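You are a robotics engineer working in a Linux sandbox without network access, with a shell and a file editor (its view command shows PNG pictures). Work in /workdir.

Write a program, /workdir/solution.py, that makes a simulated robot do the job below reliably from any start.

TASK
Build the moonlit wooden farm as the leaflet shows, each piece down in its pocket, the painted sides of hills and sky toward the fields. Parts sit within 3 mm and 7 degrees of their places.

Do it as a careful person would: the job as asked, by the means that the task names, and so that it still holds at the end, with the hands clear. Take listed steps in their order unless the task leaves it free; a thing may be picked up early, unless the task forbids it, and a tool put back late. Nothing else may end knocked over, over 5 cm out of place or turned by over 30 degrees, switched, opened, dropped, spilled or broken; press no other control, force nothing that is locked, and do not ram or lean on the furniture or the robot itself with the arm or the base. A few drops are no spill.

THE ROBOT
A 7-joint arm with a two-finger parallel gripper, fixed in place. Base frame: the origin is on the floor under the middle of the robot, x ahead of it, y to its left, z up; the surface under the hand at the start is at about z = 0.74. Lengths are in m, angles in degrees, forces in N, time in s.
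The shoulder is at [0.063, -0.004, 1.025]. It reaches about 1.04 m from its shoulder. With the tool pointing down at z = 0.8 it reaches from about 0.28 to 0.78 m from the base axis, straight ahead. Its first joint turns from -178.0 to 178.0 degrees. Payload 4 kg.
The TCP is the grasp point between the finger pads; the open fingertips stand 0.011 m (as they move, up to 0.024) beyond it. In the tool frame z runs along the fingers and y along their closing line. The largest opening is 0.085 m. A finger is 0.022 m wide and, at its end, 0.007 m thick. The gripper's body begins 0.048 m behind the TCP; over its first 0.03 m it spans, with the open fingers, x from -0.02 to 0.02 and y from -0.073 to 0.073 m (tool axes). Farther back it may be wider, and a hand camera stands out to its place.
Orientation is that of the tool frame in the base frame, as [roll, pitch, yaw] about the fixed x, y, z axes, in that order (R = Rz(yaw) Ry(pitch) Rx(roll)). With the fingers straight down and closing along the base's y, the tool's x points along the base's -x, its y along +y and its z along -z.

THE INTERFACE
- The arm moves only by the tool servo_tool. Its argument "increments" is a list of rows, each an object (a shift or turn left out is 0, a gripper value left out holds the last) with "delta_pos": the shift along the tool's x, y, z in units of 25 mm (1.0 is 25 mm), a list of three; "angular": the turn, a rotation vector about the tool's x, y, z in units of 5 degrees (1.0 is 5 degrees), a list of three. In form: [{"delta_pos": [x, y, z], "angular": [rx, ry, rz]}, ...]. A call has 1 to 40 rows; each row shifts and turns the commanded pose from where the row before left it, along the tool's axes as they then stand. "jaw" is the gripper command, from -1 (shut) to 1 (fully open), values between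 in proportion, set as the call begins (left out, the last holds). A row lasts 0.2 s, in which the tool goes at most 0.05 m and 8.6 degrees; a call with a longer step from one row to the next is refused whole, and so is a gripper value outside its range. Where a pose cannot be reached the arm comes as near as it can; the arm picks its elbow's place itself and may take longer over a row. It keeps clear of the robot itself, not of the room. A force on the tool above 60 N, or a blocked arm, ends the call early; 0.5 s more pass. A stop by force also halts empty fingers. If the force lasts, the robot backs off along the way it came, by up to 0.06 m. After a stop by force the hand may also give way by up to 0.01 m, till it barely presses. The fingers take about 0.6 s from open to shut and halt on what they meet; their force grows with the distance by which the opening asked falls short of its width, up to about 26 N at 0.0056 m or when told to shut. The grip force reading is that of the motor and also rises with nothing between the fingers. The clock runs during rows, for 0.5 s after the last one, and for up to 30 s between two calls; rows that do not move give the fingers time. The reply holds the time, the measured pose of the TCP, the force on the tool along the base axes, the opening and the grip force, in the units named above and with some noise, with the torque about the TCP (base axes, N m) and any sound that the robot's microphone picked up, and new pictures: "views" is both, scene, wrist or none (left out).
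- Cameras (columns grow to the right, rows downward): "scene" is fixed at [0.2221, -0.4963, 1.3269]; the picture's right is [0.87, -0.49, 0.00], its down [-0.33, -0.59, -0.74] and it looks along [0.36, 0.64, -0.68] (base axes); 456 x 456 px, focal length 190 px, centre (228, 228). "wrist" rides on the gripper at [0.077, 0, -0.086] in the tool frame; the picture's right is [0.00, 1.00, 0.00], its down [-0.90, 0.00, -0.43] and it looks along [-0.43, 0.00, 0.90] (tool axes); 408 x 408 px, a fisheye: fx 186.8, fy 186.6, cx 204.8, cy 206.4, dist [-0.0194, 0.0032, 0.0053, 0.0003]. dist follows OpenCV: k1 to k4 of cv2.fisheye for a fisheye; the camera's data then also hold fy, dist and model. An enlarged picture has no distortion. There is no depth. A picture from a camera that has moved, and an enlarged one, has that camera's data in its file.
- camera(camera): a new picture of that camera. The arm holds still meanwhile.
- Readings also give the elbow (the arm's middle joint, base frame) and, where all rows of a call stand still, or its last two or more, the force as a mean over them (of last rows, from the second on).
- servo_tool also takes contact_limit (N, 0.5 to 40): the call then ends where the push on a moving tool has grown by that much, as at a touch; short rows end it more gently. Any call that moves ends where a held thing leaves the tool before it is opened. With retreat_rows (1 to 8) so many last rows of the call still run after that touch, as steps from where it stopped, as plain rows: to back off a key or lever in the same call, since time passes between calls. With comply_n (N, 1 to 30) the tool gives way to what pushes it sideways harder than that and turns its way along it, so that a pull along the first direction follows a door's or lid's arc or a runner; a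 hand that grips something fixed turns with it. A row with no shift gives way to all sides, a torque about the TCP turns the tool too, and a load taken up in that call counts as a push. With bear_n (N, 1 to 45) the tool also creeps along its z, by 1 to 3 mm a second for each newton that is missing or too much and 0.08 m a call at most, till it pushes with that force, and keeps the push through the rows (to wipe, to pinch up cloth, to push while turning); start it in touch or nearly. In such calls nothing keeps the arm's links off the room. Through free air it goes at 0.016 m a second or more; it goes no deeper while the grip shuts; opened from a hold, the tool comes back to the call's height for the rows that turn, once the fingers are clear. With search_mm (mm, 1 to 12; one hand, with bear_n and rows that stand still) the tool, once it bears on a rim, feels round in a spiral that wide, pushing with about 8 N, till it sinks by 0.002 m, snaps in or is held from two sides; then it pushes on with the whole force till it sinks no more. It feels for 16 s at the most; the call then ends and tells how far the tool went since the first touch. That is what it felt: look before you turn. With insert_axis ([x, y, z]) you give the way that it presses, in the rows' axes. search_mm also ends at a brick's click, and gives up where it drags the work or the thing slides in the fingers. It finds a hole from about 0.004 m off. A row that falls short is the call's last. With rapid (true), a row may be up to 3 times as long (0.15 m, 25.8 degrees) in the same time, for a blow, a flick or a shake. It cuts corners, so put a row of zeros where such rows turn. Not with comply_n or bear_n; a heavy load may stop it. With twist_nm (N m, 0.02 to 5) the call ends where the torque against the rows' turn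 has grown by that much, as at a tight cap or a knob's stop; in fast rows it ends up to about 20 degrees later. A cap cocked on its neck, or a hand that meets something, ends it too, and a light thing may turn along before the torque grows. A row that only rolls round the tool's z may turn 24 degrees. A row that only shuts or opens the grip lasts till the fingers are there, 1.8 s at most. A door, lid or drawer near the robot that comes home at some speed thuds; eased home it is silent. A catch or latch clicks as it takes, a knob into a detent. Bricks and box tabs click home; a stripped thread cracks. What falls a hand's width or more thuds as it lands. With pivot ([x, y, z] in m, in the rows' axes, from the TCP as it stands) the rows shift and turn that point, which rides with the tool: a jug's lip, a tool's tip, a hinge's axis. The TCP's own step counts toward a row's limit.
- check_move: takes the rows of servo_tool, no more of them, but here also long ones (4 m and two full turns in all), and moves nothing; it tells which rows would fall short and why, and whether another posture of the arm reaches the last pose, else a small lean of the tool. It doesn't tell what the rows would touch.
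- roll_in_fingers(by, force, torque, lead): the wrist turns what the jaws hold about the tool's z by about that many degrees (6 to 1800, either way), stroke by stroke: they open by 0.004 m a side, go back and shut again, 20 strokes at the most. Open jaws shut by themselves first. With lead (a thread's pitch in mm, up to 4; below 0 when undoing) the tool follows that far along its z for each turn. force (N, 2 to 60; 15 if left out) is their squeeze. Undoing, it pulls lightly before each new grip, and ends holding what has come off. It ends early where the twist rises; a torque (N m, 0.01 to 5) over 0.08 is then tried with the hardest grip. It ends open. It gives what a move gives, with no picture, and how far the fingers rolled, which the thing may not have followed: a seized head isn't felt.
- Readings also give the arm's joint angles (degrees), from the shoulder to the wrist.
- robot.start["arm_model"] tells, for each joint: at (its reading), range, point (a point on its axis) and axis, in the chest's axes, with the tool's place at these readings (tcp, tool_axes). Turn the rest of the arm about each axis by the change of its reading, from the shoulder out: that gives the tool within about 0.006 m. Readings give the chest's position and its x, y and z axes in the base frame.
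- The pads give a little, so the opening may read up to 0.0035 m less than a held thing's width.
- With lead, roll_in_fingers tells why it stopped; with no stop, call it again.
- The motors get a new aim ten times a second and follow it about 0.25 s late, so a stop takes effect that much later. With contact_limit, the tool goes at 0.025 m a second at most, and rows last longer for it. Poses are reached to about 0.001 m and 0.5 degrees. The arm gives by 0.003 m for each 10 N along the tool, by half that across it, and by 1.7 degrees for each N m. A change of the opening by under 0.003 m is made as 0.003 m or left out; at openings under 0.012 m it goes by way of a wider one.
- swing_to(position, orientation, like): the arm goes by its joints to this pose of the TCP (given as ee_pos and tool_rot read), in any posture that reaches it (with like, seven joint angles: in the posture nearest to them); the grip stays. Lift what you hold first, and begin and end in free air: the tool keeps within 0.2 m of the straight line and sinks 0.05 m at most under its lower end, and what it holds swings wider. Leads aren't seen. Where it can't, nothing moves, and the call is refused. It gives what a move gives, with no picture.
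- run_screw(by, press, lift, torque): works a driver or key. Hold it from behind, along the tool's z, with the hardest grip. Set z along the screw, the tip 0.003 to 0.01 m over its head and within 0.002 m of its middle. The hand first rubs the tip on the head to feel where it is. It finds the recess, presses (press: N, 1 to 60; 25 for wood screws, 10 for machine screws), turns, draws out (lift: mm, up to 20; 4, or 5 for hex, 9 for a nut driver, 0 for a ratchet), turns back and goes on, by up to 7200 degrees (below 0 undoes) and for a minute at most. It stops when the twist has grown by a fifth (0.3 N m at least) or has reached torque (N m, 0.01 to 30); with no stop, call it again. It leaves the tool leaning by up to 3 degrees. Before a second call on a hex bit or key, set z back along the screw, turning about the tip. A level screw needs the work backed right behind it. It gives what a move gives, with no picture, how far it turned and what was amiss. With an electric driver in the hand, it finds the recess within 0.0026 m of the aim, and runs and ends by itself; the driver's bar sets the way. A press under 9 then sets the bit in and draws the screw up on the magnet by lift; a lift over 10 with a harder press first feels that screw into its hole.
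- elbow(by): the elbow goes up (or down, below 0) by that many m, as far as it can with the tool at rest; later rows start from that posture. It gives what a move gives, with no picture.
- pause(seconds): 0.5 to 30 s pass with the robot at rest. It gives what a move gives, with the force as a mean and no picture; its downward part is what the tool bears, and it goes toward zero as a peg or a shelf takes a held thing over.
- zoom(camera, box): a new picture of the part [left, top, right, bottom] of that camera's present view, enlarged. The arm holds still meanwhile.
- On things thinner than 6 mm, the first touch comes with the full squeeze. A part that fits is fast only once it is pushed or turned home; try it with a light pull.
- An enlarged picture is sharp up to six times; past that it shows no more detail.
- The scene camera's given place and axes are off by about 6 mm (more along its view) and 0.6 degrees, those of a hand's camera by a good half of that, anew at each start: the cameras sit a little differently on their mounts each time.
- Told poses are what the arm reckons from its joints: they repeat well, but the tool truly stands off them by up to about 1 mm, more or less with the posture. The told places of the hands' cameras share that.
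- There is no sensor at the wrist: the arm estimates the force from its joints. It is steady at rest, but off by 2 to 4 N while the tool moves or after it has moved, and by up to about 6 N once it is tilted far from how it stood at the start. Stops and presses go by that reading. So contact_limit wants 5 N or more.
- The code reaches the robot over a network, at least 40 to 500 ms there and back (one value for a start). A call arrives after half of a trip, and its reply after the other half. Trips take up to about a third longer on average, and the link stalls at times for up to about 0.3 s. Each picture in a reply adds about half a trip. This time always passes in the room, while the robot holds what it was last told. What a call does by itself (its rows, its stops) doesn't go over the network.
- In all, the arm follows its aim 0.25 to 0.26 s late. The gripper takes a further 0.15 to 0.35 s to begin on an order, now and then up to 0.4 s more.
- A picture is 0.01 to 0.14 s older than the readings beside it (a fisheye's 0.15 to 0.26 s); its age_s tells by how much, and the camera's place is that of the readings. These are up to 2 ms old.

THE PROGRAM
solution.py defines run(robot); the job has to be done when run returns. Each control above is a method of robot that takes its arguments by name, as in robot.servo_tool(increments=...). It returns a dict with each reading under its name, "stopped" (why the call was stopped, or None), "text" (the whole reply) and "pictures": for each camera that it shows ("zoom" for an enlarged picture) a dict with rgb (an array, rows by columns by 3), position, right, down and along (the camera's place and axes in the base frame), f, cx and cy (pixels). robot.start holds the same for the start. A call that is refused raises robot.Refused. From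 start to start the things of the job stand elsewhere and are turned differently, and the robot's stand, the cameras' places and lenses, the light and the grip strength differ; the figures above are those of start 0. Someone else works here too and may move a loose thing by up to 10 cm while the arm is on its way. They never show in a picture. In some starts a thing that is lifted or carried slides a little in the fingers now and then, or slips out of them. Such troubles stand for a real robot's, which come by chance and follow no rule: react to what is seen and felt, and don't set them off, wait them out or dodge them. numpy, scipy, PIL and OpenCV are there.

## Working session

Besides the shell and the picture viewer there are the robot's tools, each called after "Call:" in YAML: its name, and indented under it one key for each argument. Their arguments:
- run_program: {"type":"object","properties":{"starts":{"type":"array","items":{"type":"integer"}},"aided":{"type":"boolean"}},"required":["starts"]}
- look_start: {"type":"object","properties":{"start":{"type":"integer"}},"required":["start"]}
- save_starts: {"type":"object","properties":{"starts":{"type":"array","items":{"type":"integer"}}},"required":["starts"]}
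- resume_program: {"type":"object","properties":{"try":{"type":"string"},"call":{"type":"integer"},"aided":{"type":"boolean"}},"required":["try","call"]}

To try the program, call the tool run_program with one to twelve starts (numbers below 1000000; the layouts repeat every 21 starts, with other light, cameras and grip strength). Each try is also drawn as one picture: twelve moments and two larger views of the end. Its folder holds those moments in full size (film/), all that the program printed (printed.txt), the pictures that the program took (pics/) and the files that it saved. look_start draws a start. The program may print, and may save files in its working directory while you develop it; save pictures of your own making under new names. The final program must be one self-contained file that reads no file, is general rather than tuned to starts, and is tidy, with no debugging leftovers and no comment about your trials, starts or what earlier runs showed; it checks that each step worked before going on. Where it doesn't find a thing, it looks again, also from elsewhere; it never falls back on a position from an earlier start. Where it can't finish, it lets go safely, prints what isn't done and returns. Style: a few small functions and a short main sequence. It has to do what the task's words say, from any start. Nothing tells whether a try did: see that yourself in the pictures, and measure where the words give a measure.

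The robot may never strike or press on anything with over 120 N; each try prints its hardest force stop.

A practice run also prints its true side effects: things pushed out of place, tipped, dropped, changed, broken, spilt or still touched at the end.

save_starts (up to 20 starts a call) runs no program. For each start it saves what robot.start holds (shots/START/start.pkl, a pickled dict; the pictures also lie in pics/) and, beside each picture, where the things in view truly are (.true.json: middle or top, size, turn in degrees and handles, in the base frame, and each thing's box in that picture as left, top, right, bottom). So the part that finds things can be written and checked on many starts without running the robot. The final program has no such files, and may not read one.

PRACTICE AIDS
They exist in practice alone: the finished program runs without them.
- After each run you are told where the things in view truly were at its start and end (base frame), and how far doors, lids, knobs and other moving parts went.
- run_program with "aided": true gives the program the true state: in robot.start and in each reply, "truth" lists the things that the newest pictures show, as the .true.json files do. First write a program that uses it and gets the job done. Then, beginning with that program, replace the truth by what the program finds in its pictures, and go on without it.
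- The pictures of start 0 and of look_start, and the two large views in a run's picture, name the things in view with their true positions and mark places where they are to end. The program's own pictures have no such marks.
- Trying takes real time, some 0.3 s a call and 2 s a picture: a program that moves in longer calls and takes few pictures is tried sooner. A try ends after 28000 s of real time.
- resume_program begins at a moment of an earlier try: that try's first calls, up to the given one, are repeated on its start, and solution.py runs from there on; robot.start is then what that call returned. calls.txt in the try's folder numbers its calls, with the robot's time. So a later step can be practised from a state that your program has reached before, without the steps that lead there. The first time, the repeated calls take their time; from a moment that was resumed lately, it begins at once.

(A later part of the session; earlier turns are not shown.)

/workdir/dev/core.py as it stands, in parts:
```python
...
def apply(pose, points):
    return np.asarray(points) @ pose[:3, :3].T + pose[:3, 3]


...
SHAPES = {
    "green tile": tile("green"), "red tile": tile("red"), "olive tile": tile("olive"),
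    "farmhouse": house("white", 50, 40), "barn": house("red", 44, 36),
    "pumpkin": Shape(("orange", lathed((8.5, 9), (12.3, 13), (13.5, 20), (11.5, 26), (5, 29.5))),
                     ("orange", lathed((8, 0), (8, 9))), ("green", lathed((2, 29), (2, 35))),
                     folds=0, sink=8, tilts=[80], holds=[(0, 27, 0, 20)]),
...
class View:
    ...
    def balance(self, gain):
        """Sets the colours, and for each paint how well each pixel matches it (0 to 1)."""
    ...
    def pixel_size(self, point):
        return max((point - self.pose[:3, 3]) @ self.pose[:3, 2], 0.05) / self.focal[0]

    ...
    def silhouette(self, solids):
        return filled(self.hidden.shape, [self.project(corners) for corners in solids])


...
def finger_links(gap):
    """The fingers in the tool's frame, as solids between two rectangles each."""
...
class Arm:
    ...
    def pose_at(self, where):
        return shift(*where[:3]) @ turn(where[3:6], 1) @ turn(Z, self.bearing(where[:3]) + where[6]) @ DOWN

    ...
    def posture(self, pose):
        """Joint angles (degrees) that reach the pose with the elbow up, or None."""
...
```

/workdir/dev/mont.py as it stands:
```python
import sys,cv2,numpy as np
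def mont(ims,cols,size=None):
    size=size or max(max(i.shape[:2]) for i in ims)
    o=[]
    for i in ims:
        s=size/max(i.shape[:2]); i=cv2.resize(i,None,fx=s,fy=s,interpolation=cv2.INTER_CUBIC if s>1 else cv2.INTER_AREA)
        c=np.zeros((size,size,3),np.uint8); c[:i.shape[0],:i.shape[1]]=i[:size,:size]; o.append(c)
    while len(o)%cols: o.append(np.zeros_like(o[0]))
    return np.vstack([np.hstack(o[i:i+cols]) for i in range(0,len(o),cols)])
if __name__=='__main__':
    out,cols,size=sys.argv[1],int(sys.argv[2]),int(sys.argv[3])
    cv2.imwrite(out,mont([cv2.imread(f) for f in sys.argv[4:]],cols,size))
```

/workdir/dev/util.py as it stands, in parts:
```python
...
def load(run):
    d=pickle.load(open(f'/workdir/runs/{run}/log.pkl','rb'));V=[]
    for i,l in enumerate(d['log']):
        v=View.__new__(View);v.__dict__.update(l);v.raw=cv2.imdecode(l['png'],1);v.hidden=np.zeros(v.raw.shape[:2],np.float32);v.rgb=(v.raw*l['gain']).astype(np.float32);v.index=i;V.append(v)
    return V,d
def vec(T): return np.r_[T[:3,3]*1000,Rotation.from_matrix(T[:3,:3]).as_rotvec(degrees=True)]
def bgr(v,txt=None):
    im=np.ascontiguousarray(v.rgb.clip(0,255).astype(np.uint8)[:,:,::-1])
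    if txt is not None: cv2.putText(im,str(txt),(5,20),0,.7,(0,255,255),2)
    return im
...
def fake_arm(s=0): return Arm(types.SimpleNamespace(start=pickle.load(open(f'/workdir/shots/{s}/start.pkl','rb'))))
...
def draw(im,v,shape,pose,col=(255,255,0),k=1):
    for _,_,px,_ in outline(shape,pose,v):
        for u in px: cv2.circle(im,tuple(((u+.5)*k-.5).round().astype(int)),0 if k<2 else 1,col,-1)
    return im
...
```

```bash
cd /workdir
cat >> dev/util.py <<'E'
def loadf(run):
    V,d=load(run)
    class L(list):
        def __getitem__(s,i):
            if isinstance(i,slice): return [s[k] for k in range(*i.indices(len(s)))]
            v=list.__getitem__(s,i)
            if not hasattr(v,'paints'): v.balance(v.gain);v.hidden=v.silhouette([apply(v.tool,l) for l in finger_links(v.gap)])
            return v
    return L(V),d
def sheet(ims,cols,out,size=None):
    if size: ims=[cv2.resize(i,(size,size),interpolation=cv2.INTER_AREA) for i in ims]
    ims=ims+[ims[0]*0]*(-len(ims)%cols)
    cv2.imwrite(out,np.vstack([np.hstack(ims[k:k+cols]) for k in range(0,len(ims),cols)]))
E
cd dev; cat > t13.py <<'E'
from util import *
V,d=loadf('014_start4');seen=set();ims=[]
for tag,name,pose,idx in d['keep']:
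    if tag=='held' and name not in seen and name not in('olive tile','narrow hill','barn','olive hill'):
        seen.add(name);v=V[idx[0]];print(name,v.raw.shape,v.pixel_size(pose[:3,3])*1000)
        ims.append(draw(bgr(v,idx[0]),v,SHAPES[name],pose))
sheet(ims,4,'/tmp/a.png',400)
E
OMP_NUM_THREADS=1 python3 t13.py
```

```text
green tile (408, 408, 3) 0.24148880631888717
farmhouse (408, 408, 3) 0.3551576038605649
pumpkin (408, 408, 3) 0.23451976624088908
silo (408, 408, 3) 0.3487589052492326
dome (408, 408, 3) 0.21735204449752318
farmhouse roof (408, 408, 3) 0.3266920842307584
barn roof (408, 408, 3) 0.3028369830300078
tree (408, 408, 3) 0.37422013635364576
chimney (408, 408, 3) 0.21048728783273865
wide hill (408, 408, 3) 0.5451142907742055
moon (408, 408, 3) 0.5535410199491672
sky (408, 408, 3) 0.5231613921414562
```

View /tmp/a.png

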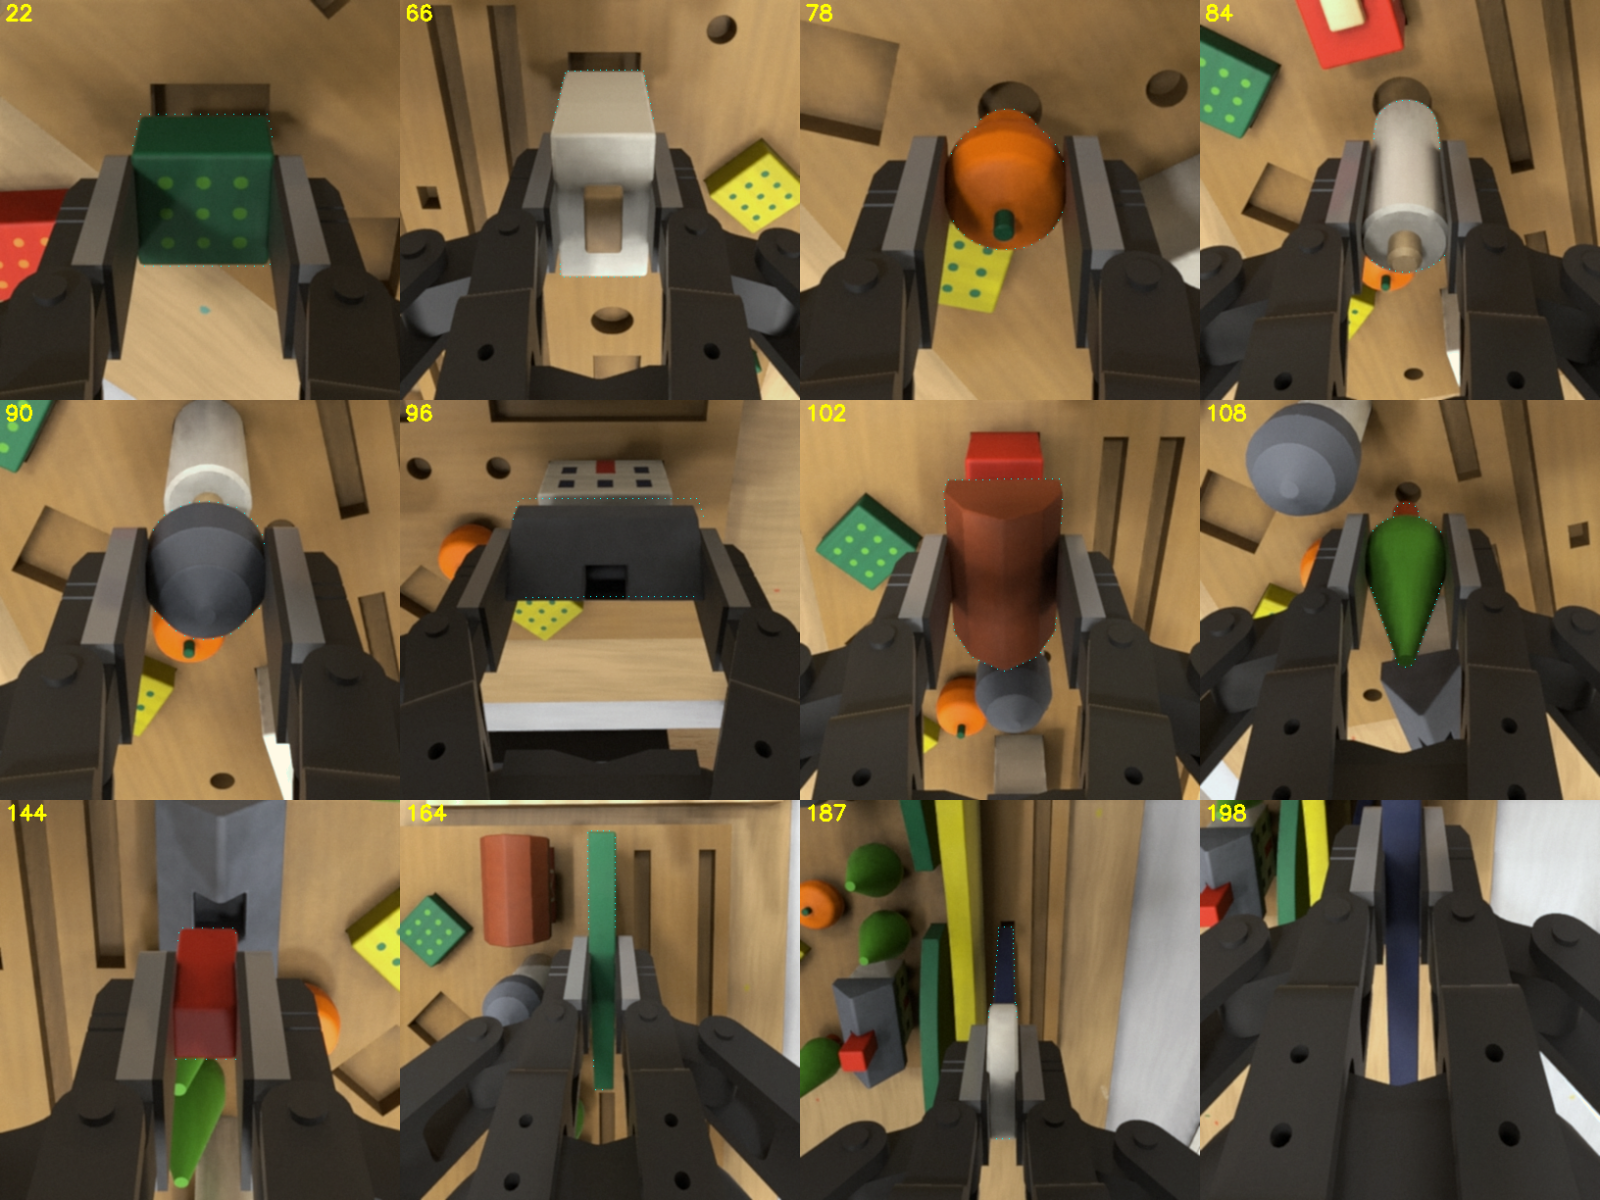

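```bash
cd /workdir/dev; cat > t14.py <<'E'
from util import *
V,d=loadf('014_start4');ims=[]
for i,box in ((144,(150,40,290,180)),(108,(140,50,280,190)),(22,(110,60,290,240)),(187,(140,90,280,230)),(97,None),(145,None)):
    im=bgr(V[i])
    if box: im=im[box[1]:box[3],box[0]:box[2]]
    ims.append(cv2.resize(im,(450,450),interpolation=cv2.INTER_CUBIC))
sheet(ims,3,'/tmp/a.png')
E
OMP_NUM_THREADS=1 python3 t14.py
```

```text
(no output)
```

View /tmp/a.png

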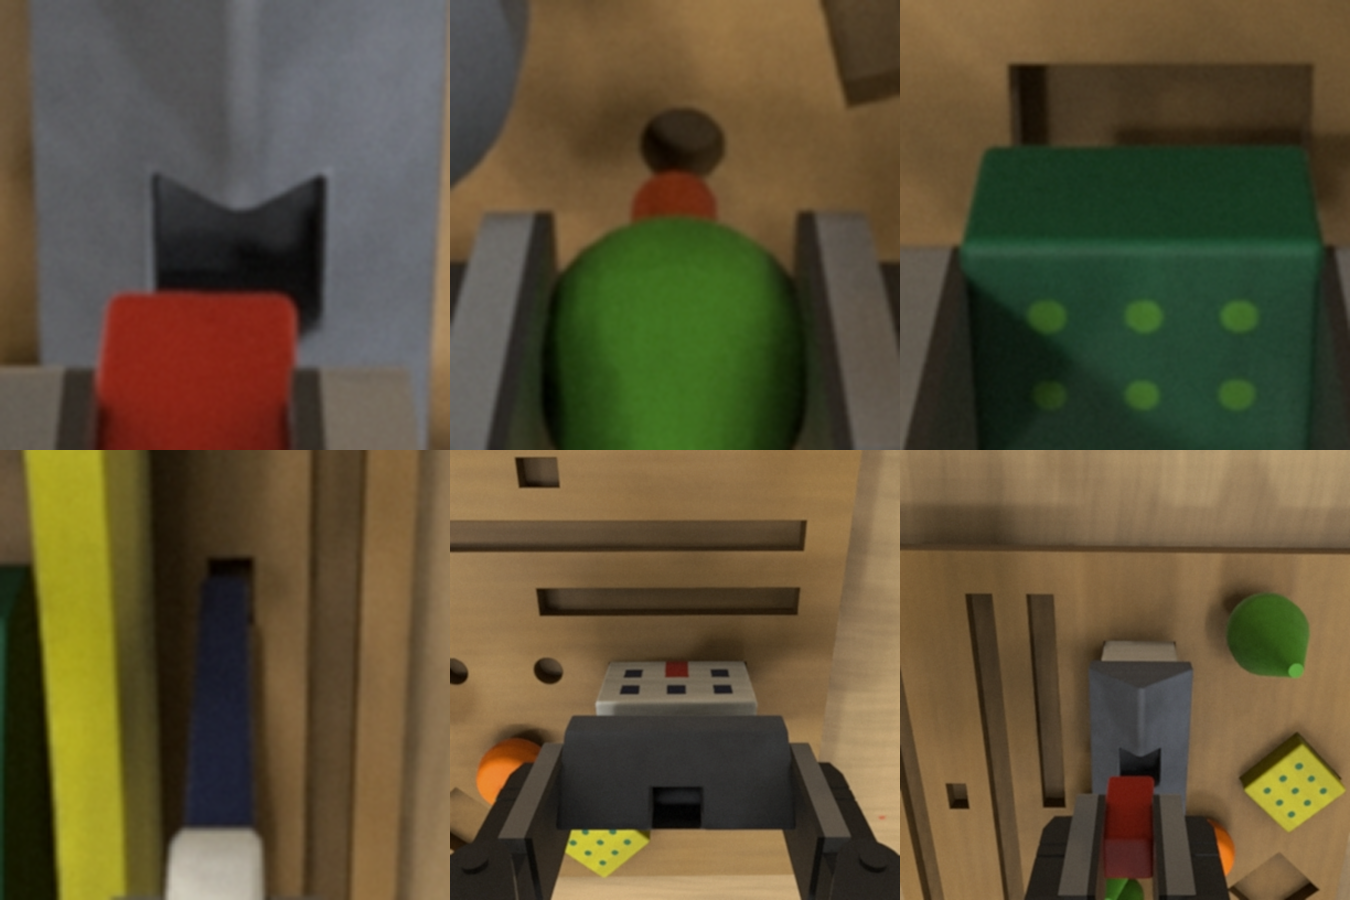

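```bash
cd /workdir/dev; cat t12.py; cat > t15.py <<'E'
from util import *
V,d=loadf('014_start4');arm=fake_arm(4)
pose=[p for t,n,p,i in d['keep'] if n=='red tile'][0];print(vec(pose),arm.hinges[0],np.degrees(arm.limits).round())
for r in (.15,.2,.22,.25,.28,.3,.33):
    print(r,[ (None if (q:=arm.posture(arm.pose_at(np.r_[r,0.05,z,0,0,0,0]))) is None else q.round()[[1,3,5]].tolist()) for z in (.78,.86,.93,1.0,1.1)])
E
OMP_NUM_THREADS=1 python3 t15.py; grep -h STOP ../runs/014_start13/out.txt | cut -c12- | sed 's/row [0-9]*//; s/\[.*//' | sort | uniq -c; grep -h FAILED ../runs/014_start13/out.txt | cut -c12- | sort | uniq -c
```

```text
from util import *
import os
for s in list(map(int,sys.argv[1:])) or S13:
    if os.path.exists(f'/tmp/sc{s}.pkl'): sc=pickle.load(open(f'/tmp/sc{s}.pkl','rb'))
    else:
        V,B,M=load13(s);views=V[10:18]
        for v in V: v.hidden=v.silhouette([apply(v.tool,c) for c in finger_links(v.gap)])
        sc=Scene(B,views);sc.search(views,sc.pieces);pickle.dump(sc,open(f'/tmp/sc{s}.pkl','wb'))
    arm=fake_arm(s);t=time.time();out=[]
    for pl in STEPS:
        p=[p for p in sc.pieces if p.name==kind(pl) and p not in sc.seated.values()][0];p.shape=SHAPES[p.name]
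        if not p.shape.folds: p.pose=p.pose@turn(Z,np.degrees(np.arctan2(p.pose[2,1],p.pose[2,0])))
        if pl=='sky' and p.pose[:3,0]@sc.board[:3,0]<0: p.pose=p.pose@turn(Z,180)
        seat=sc.seat(pl);P=plan_move(arm,sc.relief(p),p.shape,p.pose,[seat@w for w in p.shape.twins],30)
        if P is None: out.append(f'**{pl} NONE tilt {angle(Z,p.pose[:3,2]):.0f} at {vec(inverse(sc.board)@p.pose)[:2].round()} r {np.linalg.norm((p.middle-arm.hinges[0])[:2]):.3f}**')
        if P is None:
            Q=plan_move(arm,sc.relief(p),p.shape,p.pose,[shift(*apply(sc.board,(0,-.2,.1)))@turn(Z,a)@frame(p.pose[:3,:3]) for a in range(0,360,30)],70)
            out[-1]+=' stuck' if Q is None else f' move c{Q.cost:.0f} lean {(inverse(sc.board)@p.pose@Q.grasp)[:2,2]*-1}'
        elif P.cost>100: out.append(f'{pl} c{P.cost:.0f} w{P.width*1000:.0f} pitch{angle(-Z,P.grasp[:3,2]):.0f} tip{apply(P.grasp,Z*fingertips(P.width))[2]*1000:.0f} tw{arm.coordinates(p.pose@P.grasp)[6]:.0f}>{arm.coordinates(P.target@P.grasp)[6]:.0f}')
        p.pose=seat;sc.seated[pl]=p
    print(s,'%.0fs'%(time.time()-t),' | '.join(out))
[282.15  79.37 749.45  -0.     0.    47.35] [0.06 0.   0.9 ] [[-171.  171.]
 [-122.  122.]
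 [-171.  171.]
 [   6.  141.]
 [-171.  171.]
 [-113.  113.]
 [-171.  171.]]
0.15 [None, None, None, [-28.0, 134.0, 74.0], [-30.0, 116.0, 94.0]]
0.2 [None, None, None, [-20.0, 131.0, 69.0], [-23.0, 114.0, 90.0]]
0.22 [None, None, [-10.0, 140.0, 51.0], [-17.0, 129.0, 68.0], [-20.0, 112.0, 88.0]]
0.25 [None, None, [-6.0, 136.0, 50.0], [-13.0, 126.0, 66.0], [-16.0, 110.0, 86.0]]
0.28 [None, [9.0, 140.0, 31.0], [-2.0, 133.0, 49.0], [-8.0, 123.0, 65.0], [-12.0, 107.0, 85.0]]
0.3 [None, [11.0, 137.0, 31.0], [1.0, 130.0, 49.0], [-5.0, 121.0, 65.0], [-9.0, 105.0, 84.0]]
0.33 [[28.0, 138.0, 14.0], [14.0, 133.0, 33.0], [5.0, 126.0, 49.0], [-1.0, 117.0, 64.0], [-5.0, 102.0, 84.0]]
      2   STOP stopped in : it sank and bears again, or is held from two sides; the commanded pose is now the measured one 
    185   STOP stopped in : the force on the tool changed by as much as was asked; the commanded pose now lies on the row's line, as far along as the tool got 
      2   STOP stopped in : the held thing left the tool; the commanded pose is now the measured one 
      1   FAILED stopped while rising
      1   FAILED the barn does not go in
      5   FAILED the barn roof does not go in
      5   FAILED the farmhouse does not go in
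      4   FAILED the left tree does not go in
      5   FAILED the middle tree does not go in
      5   FAILED the moon does not go in
      1   FAILED the narrow hill can't be reached
      1   FAILED the olive hill can't be reached
      5   FAILED the olive tile does not go in
      5   FAILED the pumpkin does not go in
      5   FAILED the red tile does not go in
      5   FAILED the right tree does not go in
      2   FAILED the silo does not go in
      5   FAILED the sky does not go in
      5   FAILED the wide hill does not go in
```

```bash
cd /workdir; grep -n -B5 -A4 "held thing left" runs/014_start13/out.txt | cut -c1-150; grep -c " grip " runs/014_start13/out.txt; grep inhand runs/014_start13/out.txt | awk '$4<0.3 || $5<0.45' | cut -c1-120 | head -20
```

```text
752- 2702 v295   over [0.4, 0.16, 0.12] [ 0.1 -0.3  1.6] j3 0.40
753- 2703 v295   STOP stopped in row 5: the force on the tool changed by as much as was asked; the commanded pose now lies on the row's line, as far a
754- 2703 v295   down [ 0.2 -1.1  9.8] [-0.3, 0.5, 1.9]
755- 2720 v295   SEARCH [0.6 0.1 9.2] [-2.1, 1.5, 8.5] []
756- 2720 v295   FAILED the barn roof does not go in
757: 2725 v295   STOP stopped in row 14: the held thing left the tool; the commanded pose is now the measured one [-0.6, 1.9, 6.0] []
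758- 2726 v295 STEP barn roof
759- 2754 v303   gone farmhouse roof
760- 2754 v303   gone silo
761- 2761 v305   inspect barn roof 2 0.93 [-0.4 -0.  -0.4  0.  -0.  -0. ]
--
1402- 5001 v531 STEP narrow hill
1403- 5008 v533   inspect narrow hill 2 0.82 [ 0.7  1.  -0.4 -0.   0.  -0.1]
1404- 5008 v533   plan direct 13.68 [-0.  -8.  73.5] pitch 0.00 tilt 0.01
1405- 5011 v534   hover 0.87 [ 0.   0.1 -0.3 -0.  -0.   0. ]
1406- 5016 v534   grip 8.90 9.00 [ 0.4  0.3 -0.4 -0.3 -0.4  0.1]
1407: 5018 v534   STOP stopped in row 6: the held thing left the tool; the commanded pose is now the measured one [-1.6, -1.3, 0.0] []
1408- 5018 v534   FAILED stopped while rising
1409- 5019 v534 STEP narrow hill
1410- 5052 v542   gone olive hill
1411- 5052 v542   gone tree
65
 1566 v174   inhand 0.15 0.60 mid [ 1.2 -0.   2.8] rot [ 0.3 -0.5 -0.1] gap 50.20
 1663 v184   inhand 0.19 0.84 mid [-1.  -0.1 -0.7] rot [-0.2 -2.1  0.1] gap 43.90
 1748 v192   inhand 0.25 0.26 mid [ 1.7 -0.2  4.6] rot [ 0.3  0.4 -0.1] gap 26.10
 2106 v232   inhand 0.25 0.74 mid [-0.9 -0.2 -1.1] rot [ 0.3 -1.6  0. ] gap 25.70
 2131 v234   inhand 0.08 0.58 mid [-1.9 -0.4 -2.5] rot [ 0.3 -1.7  0. ] gap 25.70
 2653 v290   inhand 0.06 0.71 mid [2.4 0.  3.9] rot [ 0.1 -0.8 -0.1] gap 50.20
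 3088 v339   inhand 0.11 0.71 mid [-1.6 -0.  -1.9] rot [-0.  -2.8  0. ] gap 24.80
 3112 v341   inhand 0.26 0.62 mid [-0.9 -0.1 -1.4] rot [-0.  -4.3  0. ] gap 24.80
 3309 v361   inhand 0.23 0.61 mid [-0.8 -0.  -1.5] rot [ 0.2 -1.4  0. ] gap 24.80
 3382 v369   inhand 0.21 0.65 mid [-1.3  0.2 -0.9] rot [  0.7 -11.1   0. ] gap 24.80
 3406 v371   inhand 0.29 0.52 mid [-0.8 -0.1 -1.3] rot [-0.2 -3.5 -0. ] gap 24.80
 3432 v373   inhand 0.42 0.43 mid [ 0.1 -0.  -1. ] rot [-0.3 -1.9 -0. ] gap 24.80
 3485 v379   inhand 0.15 0.23 mid [-1.3 -0.2 -0.3] rot [-0.  -2.2 -0. ] gap 24.80
 3682 v399   inhand 0.17 0.71 mid [-1.4  0.2 -1.5] rot [ 0.  -1.2  0. ] gap 24.80
 4040 v435   inhand 0.13 0.81 mid [1.3 0.  2.2] rot [-0.1 -2.3  0. ] gap 24.80
 4064 v437   inhand 0.26 0.80 mid [-1.5  0.  -0.9] rot [ 0.1 -2.3  0. ] gap 24.80
 4276 v459   inhand 0.23 0.75 mid [-1.2 -0.2 -1.3] rot [-0.1 -2.2  0. ] gap 24.80
 4396 v471   inhand 0.25 0.59 mid [-1.2  0.2 -1.3] rot [ 0.2 -8.6  0. ] gap 24.80
 4443 v477   inhand 0.17 0.75 mid [-1.5 -0.3 -1.6] rot [-0.  -2.8  0. ] gap 24.80
```

```bash
cd /workdir; sed -n 1380,1402p runs/014_start13/out.txt | grep -v "STOP\|over" | cut -c1-130;  sed -n 1410,1425p runs/014_start13/out.txt | cut -c1-130; cd dev; cat > t14.py <<'E'
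from util import *
V,d=loadf(sys.argv[1]);ims=[bgr(V[int(i)],i) for i in sys.argv[3:]]
sheet(ims,int(sys.argv[2]),'/tmp/a.png',400)
E
OMP_NUM_THREADS=1 python3 t14.py 014_start13 3 532 534 538 537 544 305
```

```text
 4915 v524   grip 8.90 9.00 [-0.3  0.7  0.6  0.  -0.  -0.1]
 4920 v525   inhand 0.78 0.90 mid [ 0.7  0.2 -0.5] rot [ 0.1 -0.1  0. ] gap 8.90
 4920 v526   board 0.64 [-0.06, 0.12, 0.0, 0.0, -0.0, -0.0]
 4924 v526   down [ 0.8 -0.5 10.7] [0.1, -0.9, 3.7]
 4941 v526   SEARCH [ 0.1 -0.4  9.3] [-3.1, -0.1, 10.2] []
 4943 v527   inhand 0.70 0.73 mid [ 0.2  0.1 -1.4] rot [ 0.1 -0.5 -0.3] gap 9.20
 4943 v528   board 0.57 [0.11, -1.14, 0.0, 0.0, -0.0, -0.04]
 4947 v528   down [ 0.2 -0.1  9.4] [-0.1, -0.1, 1.9]
 4965 v528   SEARCH [ 1.1 -0.6  8.1] [-2.3, -1.2, 8.0] []
 4967 v529   inhand 0.71 0.86 mid [ 0.1  0.2 -1.6] rot [ 0.  -0.9  0. ] gap 8.90
 4967 v530   board 0.54 [0.06, -1.07, 0.0, 0.0, -0.0, -0.01]
 4971 v530   down [-0.3  0.2  8.2] [0.3, -0.4, 1.5]
 4989 v530   SEARCH [-0.5  0.2  6.9] [-2.9, -2.2, 9.3] []
 4989 v530   FAILED the wide hill does not go in
 4993 v531   inhand 0.54 0.82 mid [-0.4  0.4 -1.2] rot [-0.  -0.1  0.1] gap 8.90
 4993 v531   SLID
 5001 v531 STEP narrow hill
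 5052 v542   gone olive hill
 5052 v542   gone tree
 5067 v544   inspect narrow hill 2 0.45 [-1.   1.1  2.  -1.7 -0.1  1.4]
 5067 v544   FAILED the narrow hill can't be reached
 5067 v544 STEP olive hill
 5072 v548   inspect olive hill 2 0.72 [-0.2  0.4 -0.5  0.  -0.  -0.2]
 5072 v548   FAILED the olive hill can't be reached
 5072 v548 STEP moon
 5085 v550   inspect moon 2 0.69 [-1.1 -0.8 -0.6 -0.   0.   0.6]
 5085 v550   plan direct 8.99 [  0.   -0.  128.5] pitch 0.00 tilt 0.01
 5088 v551   hover 0.83 [ 0.1 -0.  -0.1 -0.   0.   0.5]
 5093 v551   grip 7.90 8.00 [-0.4 -0.1 -0.4 -0.2 -0.1  0.2]
 5098 v552   inhand 0.70 0.81 mid [-0.1  0.3  0.1] rot [ 0.1 -0.2  0.1] gap 7.90
 5098 v553   board 0.46 [0.41, -0.27, 0.0, -0.0, -0.0, -0.01]
 5100 v553   over [-0.0, 0.15, 0.08] [-0.   0.3  0.1] j3 -10.00
 5102 v553   STOP stopped in row 7: the force on the tool changed by as much as was asked; the commanded pose now lies on the row'
```

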